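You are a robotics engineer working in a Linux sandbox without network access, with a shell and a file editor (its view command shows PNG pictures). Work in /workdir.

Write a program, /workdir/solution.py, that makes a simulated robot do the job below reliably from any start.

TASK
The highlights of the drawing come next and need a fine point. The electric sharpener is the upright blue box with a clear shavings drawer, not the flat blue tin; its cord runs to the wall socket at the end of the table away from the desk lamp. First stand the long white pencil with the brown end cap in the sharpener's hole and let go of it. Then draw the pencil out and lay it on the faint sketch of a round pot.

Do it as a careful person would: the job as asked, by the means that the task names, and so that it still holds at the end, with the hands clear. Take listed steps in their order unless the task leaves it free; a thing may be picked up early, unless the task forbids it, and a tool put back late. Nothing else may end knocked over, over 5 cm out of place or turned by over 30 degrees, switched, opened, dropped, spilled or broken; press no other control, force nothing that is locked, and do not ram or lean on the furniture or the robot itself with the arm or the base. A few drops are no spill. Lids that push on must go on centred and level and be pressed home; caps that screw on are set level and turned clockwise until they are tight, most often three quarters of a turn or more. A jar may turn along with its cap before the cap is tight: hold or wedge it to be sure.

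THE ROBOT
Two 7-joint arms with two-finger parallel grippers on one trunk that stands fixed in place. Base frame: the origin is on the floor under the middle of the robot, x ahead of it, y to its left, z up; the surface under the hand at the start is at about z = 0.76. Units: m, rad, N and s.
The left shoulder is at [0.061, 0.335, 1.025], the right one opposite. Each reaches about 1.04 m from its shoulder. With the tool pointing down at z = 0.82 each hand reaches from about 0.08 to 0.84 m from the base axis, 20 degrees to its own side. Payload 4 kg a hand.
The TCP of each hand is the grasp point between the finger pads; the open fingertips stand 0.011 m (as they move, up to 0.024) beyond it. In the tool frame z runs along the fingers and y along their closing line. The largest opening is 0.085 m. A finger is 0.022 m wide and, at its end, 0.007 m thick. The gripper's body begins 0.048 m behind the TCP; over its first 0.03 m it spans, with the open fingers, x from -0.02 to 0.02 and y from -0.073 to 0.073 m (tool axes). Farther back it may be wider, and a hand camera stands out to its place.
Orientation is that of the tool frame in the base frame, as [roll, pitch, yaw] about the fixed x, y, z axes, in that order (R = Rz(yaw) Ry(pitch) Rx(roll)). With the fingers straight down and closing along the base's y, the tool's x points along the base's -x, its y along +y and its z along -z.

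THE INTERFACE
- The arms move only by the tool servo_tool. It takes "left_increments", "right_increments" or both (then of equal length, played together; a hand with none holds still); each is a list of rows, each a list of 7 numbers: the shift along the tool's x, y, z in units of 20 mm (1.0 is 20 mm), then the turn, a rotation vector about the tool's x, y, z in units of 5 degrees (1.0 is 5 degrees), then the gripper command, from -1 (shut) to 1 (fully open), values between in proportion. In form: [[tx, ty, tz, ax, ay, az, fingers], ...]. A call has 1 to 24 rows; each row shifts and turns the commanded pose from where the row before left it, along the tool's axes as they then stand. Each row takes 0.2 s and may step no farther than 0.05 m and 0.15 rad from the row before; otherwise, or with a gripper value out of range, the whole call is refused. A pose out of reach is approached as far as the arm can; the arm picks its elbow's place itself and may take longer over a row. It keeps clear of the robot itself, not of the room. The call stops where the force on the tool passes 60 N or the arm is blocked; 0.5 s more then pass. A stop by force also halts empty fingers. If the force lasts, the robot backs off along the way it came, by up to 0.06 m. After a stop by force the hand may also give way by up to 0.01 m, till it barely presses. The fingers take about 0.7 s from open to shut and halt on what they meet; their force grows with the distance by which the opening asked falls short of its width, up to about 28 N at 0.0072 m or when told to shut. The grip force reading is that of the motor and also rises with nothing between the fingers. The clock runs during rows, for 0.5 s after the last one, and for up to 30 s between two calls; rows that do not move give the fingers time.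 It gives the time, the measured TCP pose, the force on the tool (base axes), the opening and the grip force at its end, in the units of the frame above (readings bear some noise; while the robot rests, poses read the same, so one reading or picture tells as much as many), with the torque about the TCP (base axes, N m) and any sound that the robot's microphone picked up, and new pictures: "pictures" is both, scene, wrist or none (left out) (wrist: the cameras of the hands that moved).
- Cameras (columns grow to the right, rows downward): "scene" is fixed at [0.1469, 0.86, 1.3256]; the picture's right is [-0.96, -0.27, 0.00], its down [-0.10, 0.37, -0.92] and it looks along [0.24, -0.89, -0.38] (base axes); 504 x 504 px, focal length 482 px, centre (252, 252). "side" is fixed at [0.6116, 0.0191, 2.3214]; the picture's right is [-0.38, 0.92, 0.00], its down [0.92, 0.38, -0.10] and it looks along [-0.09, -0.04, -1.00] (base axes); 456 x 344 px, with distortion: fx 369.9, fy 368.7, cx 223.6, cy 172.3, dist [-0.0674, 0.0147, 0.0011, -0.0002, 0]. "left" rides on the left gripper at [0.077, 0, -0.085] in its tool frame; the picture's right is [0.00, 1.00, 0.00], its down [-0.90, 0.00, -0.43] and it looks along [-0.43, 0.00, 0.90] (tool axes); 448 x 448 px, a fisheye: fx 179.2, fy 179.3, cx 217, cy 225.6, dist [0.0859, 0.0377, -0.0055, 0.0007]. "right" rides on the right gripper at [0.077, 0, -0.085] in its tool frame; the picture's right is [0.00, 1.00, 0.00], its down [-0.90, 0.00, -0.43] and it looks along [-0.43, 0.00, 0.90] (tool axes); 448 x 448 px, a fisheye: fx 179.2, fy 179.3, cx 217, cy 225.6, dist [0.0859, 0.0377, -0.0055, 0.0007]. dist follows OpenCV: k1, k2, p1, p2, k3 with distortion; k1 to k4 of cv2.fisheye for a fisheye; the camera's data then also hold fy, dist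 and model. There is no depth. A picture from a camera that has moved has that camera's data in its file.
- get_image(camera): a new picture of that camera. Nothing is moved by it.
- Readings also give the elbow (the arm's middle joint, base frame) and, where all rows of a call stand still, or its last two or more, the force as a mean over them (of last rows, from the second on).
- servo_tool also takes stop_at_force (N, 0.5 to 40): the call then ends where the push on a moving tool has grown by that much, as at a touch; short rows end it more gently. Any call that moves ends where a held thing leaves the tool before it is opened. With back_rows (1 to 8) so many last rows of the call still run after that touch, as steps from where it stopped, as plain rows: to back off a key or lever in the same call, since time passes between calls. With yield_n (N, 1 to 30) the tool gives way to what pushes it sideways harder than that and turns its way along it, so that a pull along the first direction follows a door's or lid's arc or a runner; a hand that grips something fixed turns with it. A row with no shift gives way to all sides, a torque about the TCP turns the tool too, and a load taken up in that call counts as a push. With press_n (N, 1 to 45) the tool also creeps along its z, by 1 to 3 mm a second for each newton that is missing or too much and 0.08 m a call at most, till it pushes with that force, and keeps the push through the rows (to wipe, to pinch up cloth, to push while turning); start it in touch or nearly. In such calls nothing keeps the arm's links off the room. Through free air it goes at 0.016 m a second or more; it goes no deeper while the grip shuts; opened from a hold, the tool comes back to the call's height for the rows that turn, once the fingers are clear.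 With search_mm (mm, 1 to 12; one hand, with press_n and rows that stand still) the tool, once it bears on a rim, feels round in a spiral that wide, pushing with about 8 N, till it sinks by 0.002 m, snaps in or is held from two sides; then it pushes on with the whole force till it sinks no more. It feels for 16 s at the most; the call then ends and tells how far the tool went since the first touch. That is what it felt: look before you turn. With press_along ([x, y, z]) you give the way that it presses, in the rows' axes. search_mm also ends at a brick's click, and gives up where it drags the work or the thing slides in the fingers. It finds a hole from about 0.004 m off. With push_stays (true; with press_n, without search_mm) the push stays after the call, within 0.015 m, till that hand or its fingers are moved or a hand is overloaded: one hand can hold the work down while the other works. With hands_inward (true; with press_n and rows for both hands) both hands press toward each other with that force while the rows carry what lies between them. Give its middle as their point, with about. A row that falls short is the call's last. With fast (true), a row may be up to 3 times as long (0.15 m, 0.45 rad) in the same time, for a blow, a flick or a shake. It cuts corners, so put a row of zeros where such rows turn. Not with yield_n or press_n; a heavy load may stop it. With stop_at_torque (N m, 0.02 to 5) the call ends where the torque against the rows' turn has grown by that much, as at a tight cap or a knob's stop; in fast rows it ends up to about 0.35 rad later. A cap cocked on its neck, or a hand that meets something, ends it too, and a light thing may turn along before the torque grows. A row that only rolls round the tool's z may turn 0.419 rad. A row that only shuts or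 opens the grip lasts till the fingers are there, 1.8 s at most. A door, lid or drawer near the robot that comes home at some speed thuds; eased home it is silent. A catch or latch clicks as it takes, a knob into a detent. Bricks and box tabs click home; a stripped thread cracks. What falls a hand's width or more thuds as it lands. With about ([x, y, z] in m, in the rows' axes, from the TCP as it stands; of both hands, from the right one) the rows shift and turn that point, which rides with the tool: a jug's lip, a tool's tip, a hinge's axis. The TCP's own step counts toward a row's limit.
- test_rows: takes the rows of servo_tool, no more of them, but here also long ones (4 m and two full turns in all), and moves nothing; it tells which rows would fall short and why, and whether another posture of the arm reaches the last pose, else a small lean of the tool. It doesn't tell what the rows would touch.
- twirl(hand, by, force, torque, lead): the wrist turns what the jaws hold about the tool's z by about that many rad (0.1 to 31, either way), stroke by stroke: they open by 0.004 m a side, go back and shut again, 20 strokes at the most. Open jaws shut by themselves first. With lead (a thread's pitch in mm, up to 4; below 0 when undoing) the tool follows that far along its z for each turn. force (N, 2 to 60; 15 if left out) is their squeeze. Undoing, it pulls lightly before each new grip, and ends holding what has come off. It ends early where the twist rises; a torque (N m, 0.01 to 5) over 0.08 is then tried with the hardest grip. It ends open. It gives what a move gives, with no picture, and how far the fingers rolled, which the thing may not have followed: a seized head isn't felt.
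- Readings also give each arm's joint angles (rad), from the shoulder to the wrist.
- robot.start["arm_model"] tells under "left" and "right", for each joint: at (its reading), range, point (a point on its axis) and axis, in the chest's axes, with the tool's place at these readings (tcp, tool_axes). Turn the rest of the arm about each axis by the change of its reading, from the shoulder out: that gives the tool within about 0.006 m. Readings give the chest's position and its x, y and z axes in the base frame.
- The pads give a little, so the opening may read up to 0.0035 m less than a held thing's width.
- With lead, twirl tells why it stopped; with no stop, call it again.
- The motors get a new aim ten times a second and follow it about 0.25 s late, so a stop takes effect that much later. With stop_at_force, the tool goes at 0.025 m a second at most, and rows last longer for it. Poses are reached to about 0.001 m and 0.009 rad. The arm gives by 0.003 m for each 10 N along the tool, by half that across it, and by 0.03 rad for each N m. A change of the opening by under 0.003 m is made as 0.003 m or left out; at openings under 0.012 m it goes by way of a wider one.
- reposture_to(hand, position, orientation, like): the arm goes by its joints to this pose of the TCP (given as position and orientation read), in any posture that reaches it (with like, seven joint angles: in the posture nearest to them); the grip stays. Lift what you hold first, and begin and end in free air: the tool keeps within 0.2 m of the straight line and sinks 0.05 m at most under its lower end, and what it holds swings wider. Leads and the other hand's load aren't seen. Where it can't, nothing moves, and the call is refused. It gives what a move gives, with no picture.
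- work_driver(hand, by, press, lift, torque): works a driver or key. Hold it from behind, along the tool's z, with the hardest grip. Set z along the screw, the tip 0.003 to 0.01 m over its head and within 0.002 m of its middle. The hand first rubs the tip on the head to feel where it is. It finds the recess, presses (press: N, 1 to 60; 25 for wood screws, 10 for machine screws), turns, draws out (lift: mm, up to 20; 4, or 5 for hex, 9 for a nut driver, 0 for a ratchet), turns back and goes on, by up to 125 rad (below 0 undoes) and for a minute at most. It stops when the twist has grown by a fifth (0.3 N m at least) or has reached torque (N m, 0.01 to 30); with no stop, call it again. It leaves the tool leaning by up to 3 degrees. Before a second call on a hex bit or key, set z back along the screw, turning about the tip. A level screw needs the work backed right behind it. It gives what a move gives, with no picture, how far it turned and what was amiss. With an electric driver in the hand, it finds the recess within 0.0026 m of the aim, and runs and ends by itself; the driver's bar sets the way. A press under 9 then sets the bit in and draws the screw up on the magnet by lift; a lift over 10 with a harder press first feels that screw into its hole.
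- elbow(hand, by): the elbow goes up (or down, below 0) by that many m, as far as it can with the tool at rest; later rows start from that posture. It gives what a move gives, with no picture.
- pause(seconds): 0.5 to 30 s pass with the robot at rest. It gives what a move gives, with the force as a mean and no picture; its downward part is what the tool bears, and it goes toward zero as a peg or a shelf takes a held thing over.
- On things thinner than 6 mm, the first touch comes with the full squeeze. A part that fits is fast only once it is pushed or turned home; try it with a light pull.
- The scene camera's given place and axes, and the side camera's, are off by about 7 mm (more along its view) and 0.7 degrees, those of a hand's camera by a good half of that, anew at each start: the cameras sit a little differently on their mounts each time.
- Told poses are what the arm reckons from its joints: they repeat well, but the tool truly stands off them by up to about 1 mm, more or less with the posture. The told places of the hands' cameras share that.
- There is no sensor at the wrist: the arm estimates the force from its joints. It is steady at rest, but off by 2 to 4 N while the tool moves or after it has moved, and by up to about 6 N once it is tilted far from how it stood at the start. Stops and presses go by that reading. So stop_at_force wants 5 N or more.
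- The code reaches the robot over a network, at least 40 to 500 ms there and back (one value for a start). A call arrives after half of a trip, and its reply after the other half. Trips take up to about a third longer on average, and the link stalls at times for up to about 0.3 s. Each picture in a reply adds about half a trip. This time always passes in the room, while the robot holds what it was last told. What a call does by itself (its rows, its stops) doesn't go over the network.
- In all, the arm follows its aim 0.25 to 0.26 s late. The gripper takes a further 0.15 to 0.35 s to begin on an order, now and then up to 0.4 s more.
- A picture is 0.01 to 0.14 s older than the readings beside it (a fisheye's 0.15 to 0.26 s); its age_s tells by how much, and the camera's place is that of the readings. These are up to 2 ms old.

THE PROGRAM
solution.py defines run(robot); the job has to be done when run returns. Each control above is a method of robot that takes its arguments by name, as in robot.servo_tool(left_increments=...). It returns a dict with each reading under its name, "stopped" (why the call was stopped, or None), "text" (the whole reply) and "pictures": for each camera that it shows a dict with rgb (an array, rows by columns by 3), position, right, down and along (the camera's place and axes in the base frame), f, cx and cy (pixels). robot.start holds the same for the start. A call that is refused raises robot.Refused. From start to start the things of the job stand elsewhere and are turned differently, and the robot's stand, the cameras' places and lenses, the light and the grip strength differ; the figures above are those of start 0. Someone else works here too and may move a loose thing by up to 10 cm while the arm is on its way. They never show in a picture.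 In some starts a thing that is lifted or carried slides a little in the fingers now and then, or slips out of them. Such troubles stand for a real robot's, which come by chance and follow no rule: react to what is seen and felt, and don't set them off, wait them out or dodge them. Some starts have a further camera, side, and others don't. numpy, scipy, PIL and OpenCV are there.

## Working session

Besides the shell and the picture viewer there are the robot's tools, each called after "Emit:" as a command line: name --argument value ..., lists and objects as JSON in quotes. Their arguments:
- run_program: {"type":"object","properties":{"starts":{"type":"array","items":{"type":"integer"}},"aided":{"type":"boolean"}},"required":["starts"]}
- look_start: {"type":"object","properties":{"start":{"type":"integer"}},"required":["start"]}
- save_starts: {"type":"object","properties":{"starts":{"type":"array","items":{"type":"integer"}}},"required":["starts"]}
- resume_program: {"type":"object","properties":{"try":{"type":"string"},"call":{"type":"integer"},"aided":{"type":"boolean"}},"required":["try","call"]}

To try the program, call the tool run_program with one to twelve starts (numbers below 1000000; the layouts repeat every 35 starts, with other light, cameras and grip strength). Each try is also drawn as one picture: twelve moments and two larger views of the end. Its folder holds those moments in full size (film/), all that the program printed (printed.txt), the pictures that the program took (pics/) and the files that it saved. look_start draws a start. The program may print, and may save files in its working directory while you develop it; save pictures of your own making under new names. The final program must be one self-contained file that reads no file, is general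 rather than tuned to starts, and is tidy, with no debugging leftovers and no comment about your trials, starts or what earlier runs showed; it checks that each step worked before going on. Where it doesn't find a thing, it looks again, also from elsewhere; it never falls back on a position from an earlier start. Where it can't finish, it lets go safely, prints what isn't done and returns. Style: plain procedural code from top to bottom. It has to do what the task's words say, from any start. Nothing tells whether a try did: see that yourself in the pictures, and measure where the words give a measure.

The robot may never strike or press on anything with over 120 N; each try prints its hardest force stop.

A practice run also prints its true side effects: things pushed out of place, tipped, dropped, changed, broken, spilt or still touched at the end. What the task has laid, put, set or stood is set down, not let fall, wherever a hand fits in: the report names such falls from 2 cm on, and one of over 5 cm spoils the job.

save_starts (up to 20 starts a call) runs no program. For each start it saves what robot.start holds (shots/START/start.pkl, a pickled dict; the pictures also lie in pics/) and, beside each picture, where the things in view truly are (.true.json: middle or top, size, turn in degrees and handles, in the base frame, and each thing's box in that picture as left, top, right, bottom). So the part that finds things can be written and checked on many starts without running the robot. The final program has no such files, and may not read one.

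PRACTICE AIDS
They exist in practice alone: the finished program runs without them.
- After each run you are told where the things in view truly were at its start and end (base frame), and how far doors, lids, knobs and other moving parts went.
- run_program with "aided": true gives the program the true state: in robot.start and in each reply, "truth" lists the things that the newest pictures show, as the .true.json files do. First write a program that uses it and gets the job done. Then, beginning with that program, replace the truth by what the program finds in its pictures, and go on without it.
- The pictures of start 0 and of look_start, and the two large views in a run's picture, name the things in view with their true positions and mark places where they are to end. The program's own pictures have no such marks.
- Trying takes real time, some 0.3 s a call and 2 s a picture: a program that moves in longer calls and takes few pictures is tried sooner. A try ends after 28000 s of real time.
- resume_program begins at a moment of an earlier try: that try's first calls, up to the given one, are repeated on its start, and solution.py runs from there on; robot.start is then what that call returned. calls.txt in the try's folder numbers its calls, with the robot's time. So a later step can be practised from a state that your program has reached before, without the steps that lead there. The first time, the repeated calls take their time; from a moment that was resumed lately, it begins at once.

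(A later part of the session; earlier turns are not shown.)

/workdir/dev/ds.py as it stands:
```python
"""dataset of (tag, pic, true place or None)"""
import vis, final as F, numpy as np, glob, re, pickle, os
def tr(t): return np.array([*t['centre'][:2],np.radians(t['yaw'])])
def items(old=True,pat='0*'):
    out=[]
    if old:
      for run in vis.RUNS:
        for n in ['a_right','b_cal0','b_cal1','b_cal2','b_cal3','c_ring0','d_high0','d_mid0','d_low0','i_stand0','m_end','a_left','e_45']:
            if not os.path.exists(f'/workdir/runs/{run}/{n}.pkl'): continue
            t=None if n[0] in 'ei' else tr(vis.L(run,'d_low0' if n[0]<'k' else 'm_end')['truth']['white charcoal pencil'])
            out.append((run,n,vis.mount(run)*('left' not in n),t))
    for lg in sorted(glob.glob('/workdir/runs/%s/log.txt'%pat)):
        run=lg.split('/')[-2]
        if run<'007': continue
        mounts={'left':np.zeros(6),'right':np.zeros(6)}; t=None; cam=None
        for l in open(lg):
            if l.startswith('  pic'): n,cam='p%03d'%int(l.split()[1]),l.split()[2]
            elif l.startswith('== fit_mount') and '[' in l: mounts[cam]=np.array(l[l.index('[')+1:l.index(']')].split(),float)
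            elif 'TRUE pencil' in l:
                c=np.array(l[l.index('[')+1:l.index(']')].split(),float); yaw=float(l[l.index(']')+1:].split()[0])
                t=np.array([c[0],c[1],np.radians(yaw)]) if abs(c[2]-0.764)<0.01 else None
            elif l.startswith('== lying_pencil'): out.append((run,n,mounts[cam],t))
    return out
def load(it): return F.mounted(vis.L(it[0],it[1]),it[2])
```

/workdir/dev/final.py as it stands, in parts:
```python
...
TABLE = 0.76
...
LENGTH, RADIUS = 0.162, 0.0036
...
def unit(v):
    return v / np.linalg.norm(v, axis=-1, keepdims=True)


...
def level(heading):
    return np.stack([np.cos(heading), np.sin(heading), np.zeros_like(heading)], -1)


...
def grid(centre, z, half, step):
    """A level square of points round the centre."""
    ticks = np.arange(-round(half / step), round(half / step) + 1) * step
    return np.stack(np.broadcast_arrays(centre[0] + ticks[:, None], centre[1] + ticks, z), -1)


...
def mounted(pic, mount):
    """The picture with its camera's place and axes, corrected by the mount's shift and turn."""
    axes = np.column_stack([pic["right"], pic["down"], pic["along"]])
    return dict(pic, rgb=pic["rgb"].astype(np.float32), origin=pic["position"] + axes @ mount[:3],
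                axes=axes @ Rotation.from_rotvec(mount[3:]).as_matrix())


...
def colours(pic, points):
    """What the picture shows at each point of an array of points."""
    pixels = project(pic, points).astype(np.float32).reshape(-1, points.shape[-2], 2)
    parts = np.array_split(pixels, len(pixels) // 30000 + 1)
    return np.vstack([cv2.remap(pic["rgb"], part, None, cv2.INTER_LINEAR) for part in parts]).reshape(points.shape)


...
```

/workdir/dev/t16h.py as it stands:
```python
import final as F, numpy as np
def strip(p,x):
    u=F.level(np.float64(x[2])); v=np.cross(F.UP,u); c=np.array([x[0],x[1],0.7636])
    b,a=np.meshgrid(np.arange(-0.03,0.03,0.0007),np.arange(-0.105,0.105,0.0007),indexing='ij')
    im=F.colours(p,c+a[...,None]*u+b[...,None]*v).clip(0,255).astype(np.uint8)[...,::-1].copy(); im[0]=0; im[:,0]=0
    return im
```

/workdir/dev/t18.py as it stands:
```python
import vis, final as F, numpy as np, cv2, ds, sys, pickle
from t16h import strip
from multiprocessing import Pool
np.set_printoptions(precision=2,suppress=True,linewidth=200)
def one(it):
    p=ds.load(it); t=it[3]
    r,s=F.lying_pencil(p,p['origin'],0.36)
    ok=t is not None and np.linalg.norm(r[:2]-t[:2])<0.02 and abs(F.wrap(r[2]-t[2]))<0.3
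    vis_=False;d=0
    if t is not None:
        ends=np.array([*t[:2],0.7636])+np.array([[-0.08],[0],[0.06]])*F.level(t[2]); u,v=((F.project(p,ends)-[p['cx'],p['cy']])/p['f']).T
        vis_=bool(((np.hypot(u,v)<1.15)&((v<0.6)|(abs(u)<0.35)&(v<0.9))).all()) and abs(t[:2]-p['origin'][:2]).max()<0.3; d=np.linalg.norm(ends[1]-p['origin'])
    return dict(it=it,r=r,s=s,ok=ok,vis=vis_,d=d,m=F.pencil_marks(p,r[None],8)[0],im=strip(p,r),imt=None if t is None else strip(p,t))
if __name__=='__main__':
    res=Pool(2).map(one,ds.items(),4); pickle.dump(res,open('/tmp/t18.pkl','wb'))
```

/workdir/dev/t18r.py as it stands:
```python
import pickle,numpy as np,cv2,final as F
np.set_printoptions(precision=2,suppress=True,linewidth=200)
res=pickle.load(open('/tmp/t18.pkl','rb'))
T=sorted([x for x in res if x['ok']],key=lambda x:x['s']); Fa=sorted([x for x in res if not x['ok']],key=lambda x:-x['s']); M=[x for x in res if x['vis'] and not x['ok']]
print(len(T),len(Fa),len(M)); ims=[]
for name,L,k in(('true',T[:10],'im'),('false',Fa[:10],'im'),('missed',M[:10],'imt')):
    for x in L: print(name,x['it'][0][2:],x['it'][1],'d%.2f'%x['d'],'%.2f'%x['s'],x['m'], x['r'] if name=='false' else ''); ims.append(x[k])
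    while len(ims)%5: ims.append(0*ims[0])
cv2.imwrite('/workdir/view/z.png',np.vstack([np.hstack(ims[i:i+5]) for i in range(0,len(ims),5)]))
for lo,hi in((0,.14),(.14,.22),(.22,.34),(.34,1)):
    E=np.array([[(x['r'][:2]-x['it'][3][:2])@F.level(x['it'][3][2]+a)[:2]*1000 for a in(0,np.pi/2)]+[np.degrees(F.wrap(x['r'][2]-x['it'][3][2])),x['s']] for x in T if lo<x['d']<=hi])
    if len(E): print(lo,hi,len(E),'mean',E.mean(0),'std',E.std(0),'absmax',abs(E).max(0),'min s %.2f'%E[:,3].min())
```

View /workdir/view/z.png

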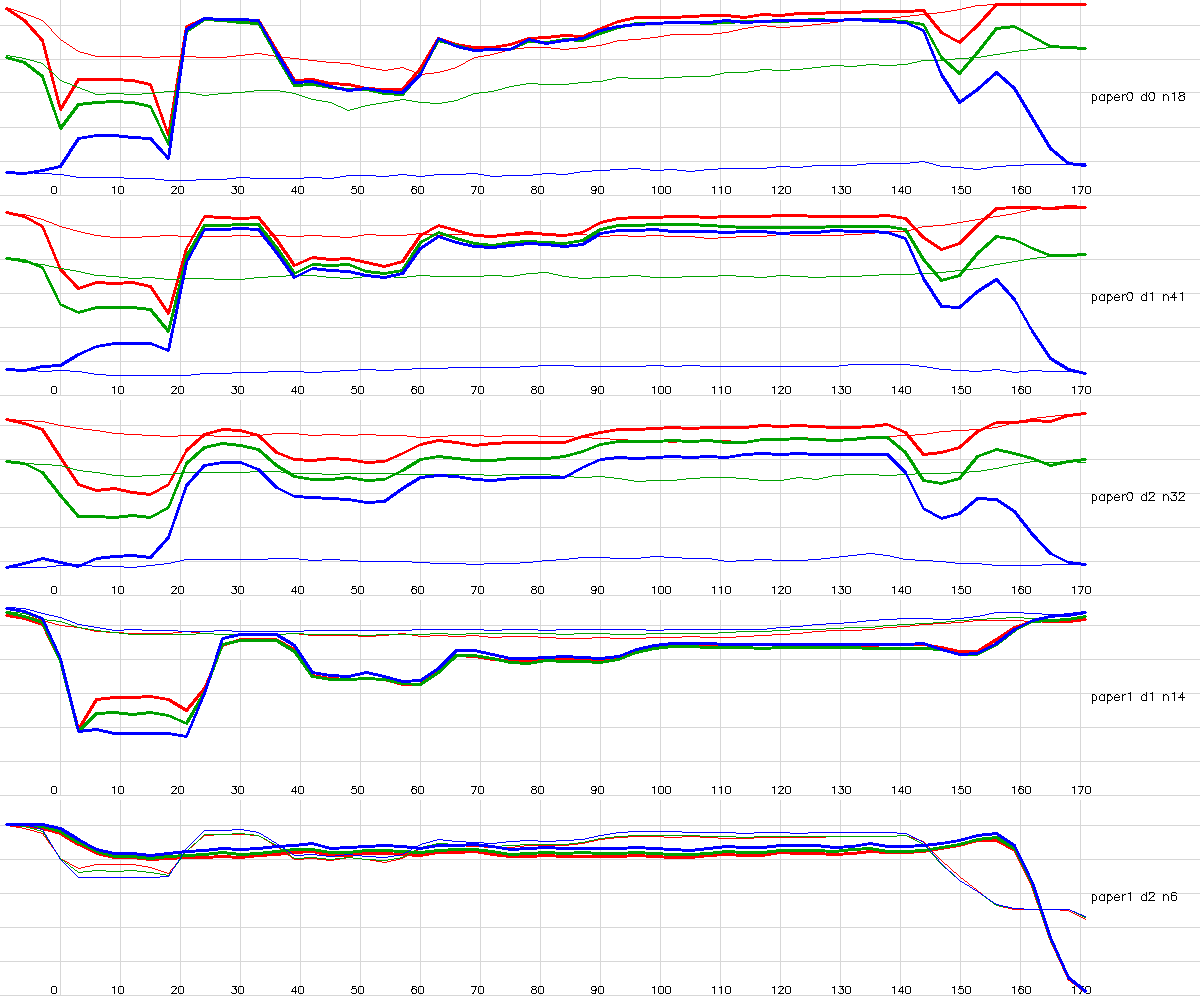

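```bash
cd /workdir/dev; cat > ly.py <<'E'
import numpy as np, cv2
from final import *
PAINT = np.array([[0.0, 0.35, 0.30, 0.22], [0.003, 0.66, 0.54, 0.36], [0.0162, 0.66, 0.54, 0.36], [0.0178, 0.27, 0.25, 0.22],
                  [0.0192, 0.27, 0.25, 0.22], [0.0215, 1.0, 1.0, 1.0], [0.035, 1.0, 1.0, 1.0], [0.04, 0.72, 0.72, 0.72],
                  [0.095, 1.0, 1.0, 1.0], [0.143, 1.0, 1.0, 1.0], [0.148, 0.88, 0.70, 0.52], [0.156, 1.0, 1.0, 0.9]])
def paint(stations):
    return np.stack([np.interp(stations, PAINT[:, 0], channel) for channel in PAINT.T[1:]], -1)
OPP=np.array([[0.4,0.4,0.4],[1,0,-1]]).T
def parts(pic, places, step):
    stations = np.r_[np.arange(-0.012 + step / 2, 0.036, step), np.arange(0.04, 0.14, 3 * step), np.arange(0.14, 0.174, 1.5*step)]
    centres = np.c_[places[:, :2], np.full(len(places), TABLE + RADIUS)][:, None]
    axes = level(places[:, 2:])
    across = unit(np.cross(axes, centres - pic["origin"]))
    left, one, other, right = (colours(pic, centres + (stations[:, None] - LENGTH / 2) * axes + offset * across)
                               for offset in (-0.0075, -0.0016, 0.0016, 0.0075))
    low, high = np.minimum(left, right), np.maximum(left, right)
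    light = np.maximum(np.median(high[..., 0], 1), 100)[:, None, None]
    cover = np.interp(stations, [-0.002, 0.001, 0.149, 0.163], [0, 1, 1, 0])[:, None]
    expected = 0.93 * light * paint(stations)
    expected = cover * (expected - expected.clip(low, high)) / light
    seen = [(line - line.clip(low, high)) / light for line in (one, other)]
    return stations, np.array(seen), expected, light, (one + other) / 2 / light
def likeness(pic, places, step):
    st, seen, expected, light, mid = parts(pic, places, step)
    blend = ((seen * expected).mean((0, 2, 3)) / ((expected ** 2).mean((1, 2)) + 1e-6)).clip(0.6, 1.1)
    misfit = ((seen - blend[:, None, None] * expected) ** 2).mean((0, 2, 3))
    return (seen ** 2).mean((0, 2, 3)) / (misfit + 0.002)
def feats(pic, places):
    st, seen, expected, light, mid = parts(pic, places, 0.0015)
    blend = ((seen * expected).mean((0, 2, 3)) / ((expected ** 2).mean((1, 2)) + 1e-6))
    cap=(st>0.003)&(st<0.016); bar=(st>0.022)&(st<0.14); neck=(st>0.023)&(st<0.034)
    d=((seen - blend.clip(.6,1.1)[:, None, None] * expected) ** 2).mean((0,3))
    return np.c_[likeness(pic,places,0.0015),blend,(mid[:,cap,0]-mid[:,cap,2]).mean(1),mid[:,neck,0].mean(1)-mid[:,cap,0].mean(1),mid[:,bar].min(2).mean(1),np.sqrt(d[:,cap].mean(1)),np.sqrt((seen**2).mean((0,2,3))),light[:,0,0]]
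def lying_pencil(pic, around, half):
    points = grid(around, TABLE + RADIUS, half, 0.002)
    red, _, blue = np.moveaxis(colours(pic, points), -1, 0)
    disc = cv2.getStructuringElement(cv2.MORPH_ELLIPSE, (9, 9))
    cap_like = np.min([cv2.dilate(red, disc) - red, cv2.dilate(blue, disc, iterations=2) - blue, 1.5*(red - blue)], 0)
    cap_like *= cap_like == cv2.dilate(cap_like, np.ones((3, 3)))
    caps = points.reshape(-1, 3)[np.argsort(-cap_like.ravel())[:300]]
    yaws = np.arange(0, 2 * np.pi, 0.04)
    guesses = caps[:, None] + (LENGTH / 2 - 0.01) * level(yaws)
    guesses[..., 2] = yaws
    scores = likeness(pic, guesses.reshape(-1, 3), 0.008).reshape(len(caps), -1)
    nudges = np.mgrid[-2:3, -2:3, -2:3].reshape(3, -1).T * [1, 1, 6]
    places = []
    for i in np.argsort(-scores.max(1))[:12]:
        place = guesses[i, scores[i].argmax()]
        for step in (0.002, 0.002, 0.001, 0.0005):
            tries = place + step * nudges
            place = tries[likeness(pic, tries, 0.0015).argmax()]
        places.append(place)
    s = likeness(pic, np.array(places), 0.0015)
    return places[s.argmax()], s.max()
E
sed -i 's/r,s=F.lying_pencil/r,s=ly.lying_pencil/; s/m=F.pencil_marks(p,r\[None\],8)\[0\]/m=ly.feats(p,r[None])[0][1:]/; s/import vis, final as F,/import ly, vis, final as F,/' t18.py
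python3 - <<'E'
s=open('ds.py').read()
s=s.replace("    return out\ndef load","    return [o for o in out if not (o[0]=='007_start2' and o[1]>'p046' or o[0]=='007_start0' and 'p023'<=o[1]<'p032')]\ndef load")
open('ds.py','w').write(s)
E
export OMP_NUM_THREADS=1; time python3 t18.py; python3 t18r.py
```

```text
113 94 10
true 7_start13 p008 d0.15 5.92 [  1.22   0.27   0.46   1.04   0.09   0.43 163.86] 
true 6_start9 m_end d0.24 6.15 [  1.04   0.21   0.33   0.85   0.06   0.23 205.17] 
true 6_start11 d_low0 d0.16 6.22 [  1.     0.25   0.23   0.89   0.07   0.35 191.19] 
true 6_start5 m_end d0.24 6.23 [  1.08   0.24   0.33   0.81   0.05   0.22 237.63] 
true 6_start5 d_low0 d0.16 6.24 [  0.94   0.31   0.36   0.87   0.09   0.34 161.08] 
true 5_start1 m_end d0.24 6.35 [  1.09   0.23   0.34   0.85   0.05   0.25 225.77] 
true 7_start2 p032 d0.34 6.37 [  0.72   0.09   0.3    0.84   0.09   0.21 249.83] 
true 6_start8 m_end d0.24 6.44 [  1.11   0.23   0.36   0.86   0.05   0.26 214.72] 
true 6_start9 a_right d0.41 6.59 [  0.61   0.42   0.26   0.67   0.08   0.19 184.33] 
true 5_start1 d_mid0 d0.21 6.64 [  0.9    0.37   0.38   0.7    0.06   0.23 173.91] 
false 6_start10 e_45 d0.00 6.70 [  0.79   0.37   0.02   0.76   0.18   0.33 100.  ] [ 0.87 -0.37  2.23]
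false 6_start10 b_cal3 d0.38 5.98 [  0.87   0.24  -0.04   0.78   0.18   0.28 100.  ] [ 0.9  -0.39  2.2 ]
false 6_start10 b_cal0 d0.38 5.45 [  0.81   0.34  -0.02   0.5    0.12   0.22 100.  ] [ 0.39 -0.43  4.19]
false 7_start0 p035 d0.44 5.45 [  0.87   0.71   0.03   0.85   0.07   0.16 160.26] [ 0.12 -0.46  3.15]
false 5_start19 b_cal0 d0.43 5.41 [  1.15   0.59   0.3    1.05   0.11   0.2  205.52] [0.59 0.18 2.45]
false 7_start0 p007 d0.44 5.27 [  0.89   0.75  -0.02   0.86   0.07   0.16 150.5 ] [ 0.12 -0.46  3.15]
false 6_start10 c_ring0 d0.57 5.19 [  0.72   0.7   -0.08   0.45   0.07   0.45 100.  ] [ 0.59 -0.38  3.15]
false 6_start7 c_ring0 d0.55 4.94 [  1.15   0.16   0.13   0.79   0.02   0.17 225.84] [ 0.78 -0.67  3.3 ]
false 7_start0 p015 d0.69 4.74 [  0.69   0.82  -0.02   0.54   0.02   0.25 183.31] [0.63 0.05 0.15]
false 7_start0 p014 d0.53 4.59 [  0.76   0.28   0.     0.73   0.1    0.17 113.34] [0.36 0.23 2.36]
missed 5_start1 b_cal2 d0.45 3.29 [  0.68   0.17   0.64   0.81   0.1    0.25 163.34] 
missed 6_start10 b_cal0 d0.38 5.45 [  0.81   0.34  -0.02   0.5    0.12   0.22 100.  ] 
missed 6_start5 a_right d0.48 1.82 [  0.53   0.34   0.57   0.93   0.05   0.12 254.28] 
missed 6_start8 b_cal2 d0.48 2.53 [  0.6    0.84  -0.04   0.74   0.16   0.25 212.52] 
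missed 7_start0 p007 d0.44 5.27 [  0.89   0.75  -0.02   0.86   0.07   0.16 150.5 ] 
missed 7_start0 p035 d0.44 5.45 [  0.87   0.71   0.03   0.85   0.07   0.16 160.26] 
missed 7_start2 p028 d0.43 2.80 [  0.6    0.5    0.11   0.4    0.14   0.44 100.  ] 
missed 7_start2 p033 d0.43 3.26 [  0.91   0.12   0.6    0.95   0.04   0.13 238.03] 
missed 7_start2 p034 d0.41 3.06 [  0.52   0.81  -0.02   0.48   0.12   0.36 100.39] 
missed 7_start2 p045 d0.43 2.68 [  0.59   0.53   0.09   0.38   0.15   0.44 100.  ] 
0.14 0.22 38 mean [ 0.77  0.1  -0.07 12.15] std [1.5  1.18 0.69 3.64] absmax [ 4.23  3.91  3.63 21.12] min s 5.92
0.22 0.34 38 mean [ 0.59 -0.13 -0.46 10.12] std [1.88 2.64 1.59 2.84] absmax [ 3.88  6.36  4.22 16.15] min s 6.15
0.34 1 37 mean [-2.06 -1.42 -0.26  8.59] std [3.19 3.65 0.86 1.7 ] absmax [10.42 16.25  4.56 12.04] min s 6.37
real	2m3.503s
user	3m29.218s
sys	0m28.506s
```

View /workdir/view/z.png

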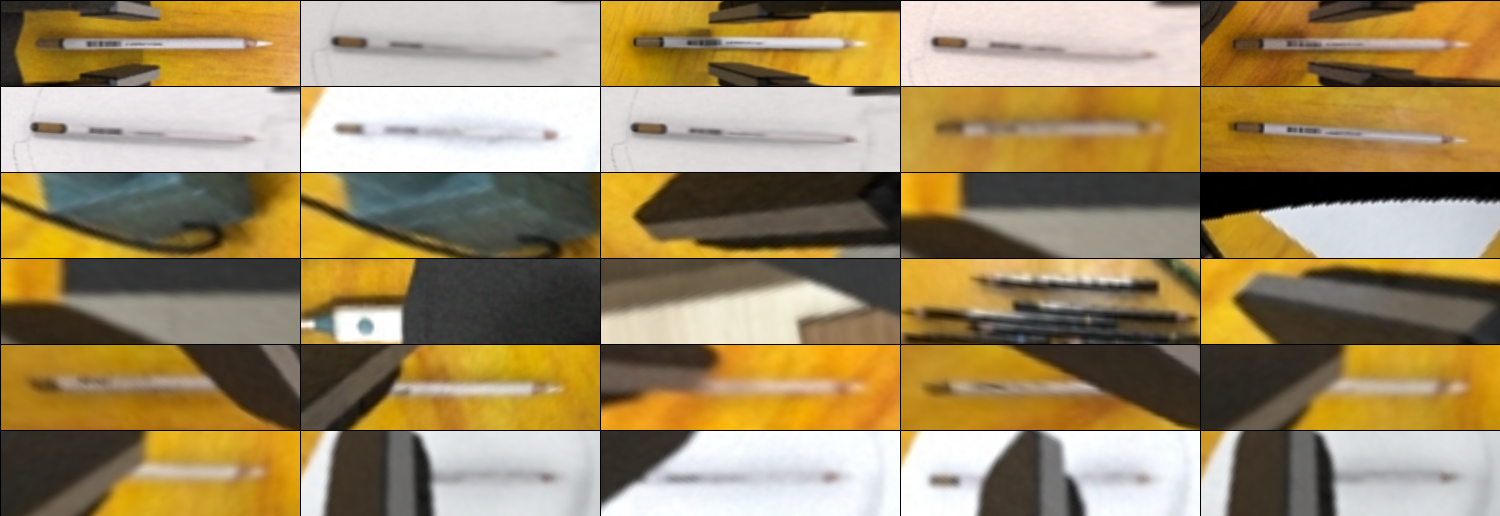

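```bash
cd /workdir/dev; python3 - <<'E'
s=open('ly.py').read()
a=s.index('OPP='); b=s.index('def lying_pencil')
s=s[:a]+'''def pencil_fit(pic, places, step):
    """For lying pencils (x, y, yaw): how much of the picture each explains, and how well."""
    stations = np.r_[-0.01:0.036:step, 0.04:0.14:3 * step, 0.14:0.174:1.5 * step][:, None]
    centres = np.c_[places[:, :2], np.full(len(places), TABLE + RADIUS)][:, None]
    axes = level(places[:, 2:])
    across = unit(np.cross(axes, centres - pic["origin"]))
    lines = np.stack([colours(pic, centres + (stations - LENGTH / 2) * axes + offset * across)
                      for offset in (-0.0075, 0.0075, -0.002, 0.002)])
    lines /= np.maximum(np.median(lines[:2, ..., 0].max(0), 1), 100)[:, None, None]
    sides, middle = lines[:2], lines[2:]
    cover = np.interp(stations, [-0.002, 0.001, 0.149, 0.163], [0, 1, 1, 0])
    expected, seen = cover * (0.93 * paint(stations[:, 0]) - sides.mean(0)), middle - sides.mean(0)
    ridge = middle - middle.clip(sides.min(0), sides.max(0))
    blend = ((seen * expected).mean((0, 2, 3)) / ((expected ** 2).mean((1, 2)) + 1e-6)).clip(0.6, 1.1)
    misfit = ((seen - blend[:, None, None] * expected) ** 2).mean((0, 2, 3))
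    explained = (ridge * expected).mean((0, 2, 3)) * blend
    return explained, explained / (misfit + 0.002), blend, misfit
def feats(pic, places):
    return np.array([pencil_fit(pic,places,0.0015)[i]*k for i,k in((1,1),(0,100),(2,1),(3,100))]).T
'''+s[b:]
s=s.replace("likeness(pic, guesses.reshape(-1, 3), 0.008)","pencil_fit(pic, guesses.reshape(-1, 3), 0.007)[1]").replace("likeness(pic, tries, 0.0015)","np.prod(pencil_fit(pic, tries, 0.0015)[:2],0)").replace("likeness(pic, np.array(places), 0.0015)","pencil_fit(pic, np.array(places), 0.0015)[1]")
open('ly.py','w').write(s)
E
export OMP_NUM_THREADS=1; time python3 t18.py; python3 t18r.py | grep -v missed
```

```text
114 93 9
true 6_start10 b_cal0 d0.38 1.30 [3.92 0.61 2.81] 
true 7_start2 p029 d0.41 2.20 [6.05 0.86 2.55] 
true 7_start2 p046 d0.41 2.26 [3.6  0.77 1.39] 
true 6_start10 b_cal1 d0.38 2.83 [10.86  1.    3.64] 
true 6_start5 m_end d0.24 3.12 [5.71 1.04 1.63] 
true 7_start2 p030 d0.39 3.41 [7.87 0.97 2.11] 
true 7_start0 p012 d0.45 3.53 [2.93 0.6  0.63] 
true 7_start0 p053 d0.23 3.77 [5.77 0.94 1.33] 
true 6_start9 m_end d0.24 4.08 [6.14 0.98 1.3 ] 
true 7_start0 p040 d0.45 4.12 [3.15 0.62 0.56] 
false 6_start10 c_ring0 d0.57 2.57 [22.    0.79  8.36] [ 0.59 -0.38  3.15]
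false 6_start7 i_stand0 d0.00 2.36 [11.49  0.63  4.66] [ 0.98 -0.34  1.69]
false 5_start4 c_ring0 d0.56 2.12 [4.09 0.6  1.73] [ 0.85 -0.09  1.57]
false 6_start14 i_stand0 d0.00 2.03 [9.82 0.6  4.64] [ 0.81 -0.14  4.7 ]
false 6_start8 b_cal2 d0.48 1.97 [4.09 0.6  1.87] [ 0.84 -0.    4.74]
false 6_start10 b_cal3 d0.38 1.95 [3.15 0.6  1.41] [ 0.83 -0.05  4.75]
false 6_start11 b_cal3 d0.37 1.89 [3.15 0.6  1.47] [ 0.89 -0.1   4.75]
false 5_start4 b_cal3 d0.33 1.88 [2.98 0.6  1.38] [ 0.84 -0.1   4.74]
false 7_start0 p015 d0.69 1.86 [6.34 0.64 3.21] [0.68 0.06 3.34]
false 6_start10 e_45 d0.00 1.79 [8.7  0.73 4.65] [ 0.87 -0.37  2.21]
0.14 0.22 38 mean [ 0.72  0.28 -0.02  9.23] std [1.47 0.96 0.3  2.45] absmax [ 3.73  2.09  0.52 14.78] min s 4.39
0.22 0.34 38 mean [0.67 0.84 0.35 7.68] std [1.93 1.78 0.92 2.44] absmax [ 4.14  8.73  5.14 14.45] min s 3.12
0.34 1 38 mean [-1.37 -0.71  0.24  5.74] std [4.52 2.75 1.45 2.02] absmax [19.05 10.02  8.84  9.66] min s 1.30
real	2m18.785s
user	3m49.261s
sys	0m38.693s
```

View /workdir/view/z.png

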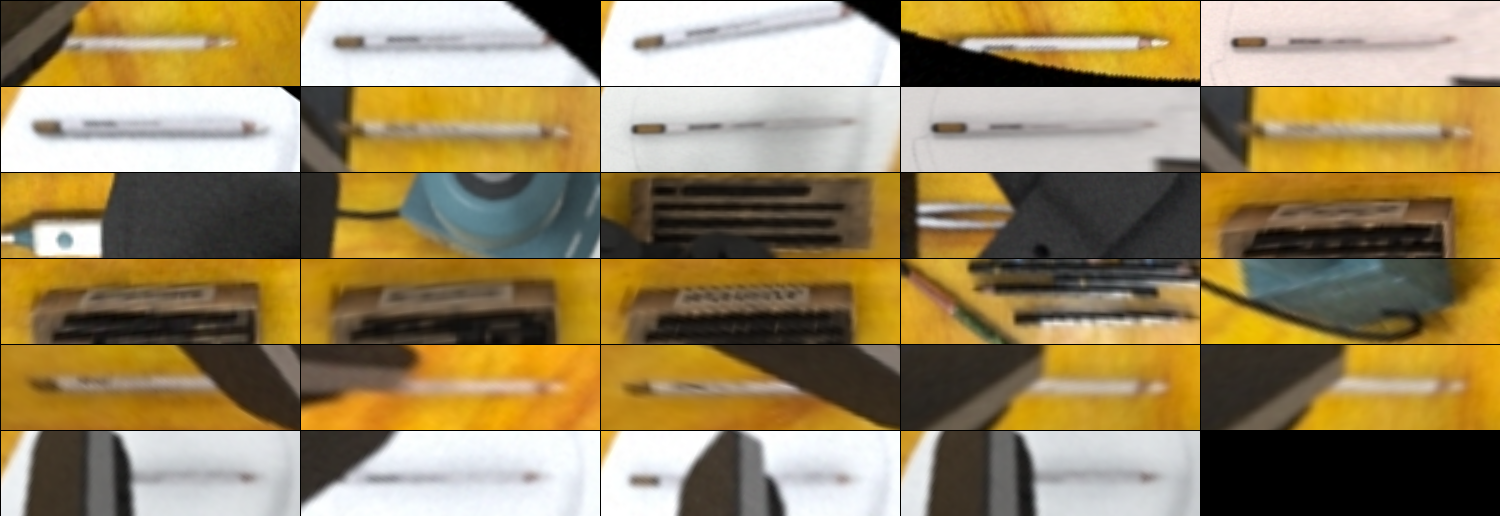

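```bash
cd /workdir/dev; python3 - <<'E'
s=open('ly.py').read()
s=s.replace("lines /= np.maximum(np.median(lines[:2, ..., 0].max(0), 1), 100)[:, None, None]","lines /= np.maximum(np.median(lines[:2, ..., 0].max(0), 1), 150)[:, None, None]")
open('ly.py','w').write(s)
s=open('ds.py').read()
s=s.replace("    return [o for o in out","""    if old:
      import json
      for k in range(20):
        for cam in('left','right'):
            t=[x for f in glob.glob(f'/workdir/shots/{k}/pics/*.true.json') for x in (lambda j:j if isinstance(j,list) else j['things'])(json.load(open(f))) if x['name']=='white charcoal pencil']
            out.append(('  shot%d'%k,cam,np.zeros(6),tr(t[0])))
    return [o for o in out""")
s=s.replace("def load(it): return","def load(it):\n    if 'shot' in it[0]: return F.mounted(pickle.load(open('/workdir/shots/%s/start.pkl'%it[0][6:],'rb'))['pictures'][it[1]],it[2])\n    return")
open('ds.py','w').write(s)
E
export OMP_NUM_THREADS=1; time python3 t18.py; python3 t18r.py | grep -v missed
```

```text
153 94 9
true shot14 left d0.49 1.15 [2.15 0.6  1.66] 
true 6_start10 b_cal0 d0.38 1.30 [3.92 0.61 2.81] 
true shot11 left d0.55 1.84 [1.9  0.6  0.83] 
true shot9 left d0.50 1.87 [1.95 0.6  0.84] 
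true shot19 left d0.46 2.18 [3.12 0.6  1.23] 
true shot7 left d0.51 2.20 [2.31 0.6  0.85] 
true 7_start2 p029 d0.41 2.20 [6.05 0.86 2.55] 
true 7_start2 p046 d0.41 2.26 [3.6  0.77 1.39] 
true shot18 left d0.44 2.43 [1.96 0.6  0.61] 
true shot4 left d0.55 2.79 [1.85 0.6  0.46] 
false 6_start11 b_cal3 d0.37 2.15 [2.61 0.6  1.01] [ 0.89 -0.1   4.73]
false 6_start3 b_cal3 d0.29 2.10 [2.91 0.6  1.18] [ 0.83 -0.1   4.73]
false 5_start19 b_cal3 d0.43 2.08 [3.02 0.6  1.25] [ 0.84 -0.05  4.71]
false 5_start1 b_cal2 d0.45 2.03 [3.49 0.6  1.52] [ 0.88 -0.01  1.58]
false 6_start8 b_cal3 d0.48 2.01 [3.39 0.6  1.48] [0.84 0.   1.55]
false 6_start8 a_left d0.55 2.00 [6.13 0.6  2.86] [0.68 0.12 0.21]
false 6_start10 b_cal3 d0.38 2.00 [3.06 0.6  1.33] [ 0.83 -0.05  4.74]
false 6_start8 b_cal2 d0.48 1.95 [4.03 0.6  1.87] [ 0.84 -0.    4.75]
false 7_start0 p015 d0.69 1.86 [6.34 0.64 3.21] [0.68 0.06 3.34]
false 5_start19 b_cal1 d0.43 1.81 [4.18 0.6  2.11] [ 0.83 -0.06  4.73]
0.14 0.22 38 mean [ 0.72  0.29 -0.03  9.23] std [1.47 0.96 0.3  2.45] absmax [ 3.73  2.09  0.52 14.78] min s 4.39
0.22 0.34 38 mean [0.67 0.84 0.35 7.68] std [1.93 1.78 0.92 2.44] absmax [ 4.14  8.73  5.14 14.45] min s 3.12
0.34 1 77 mean [-0.45 -0.91  0.12  5.64] std [4.26 3.91 1.12 2.16] absmax [19.05 12.66  8.84 10.45] min s 1.15
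real	2m41.248s
user	4m26.365s
sys	0m45.566s
```

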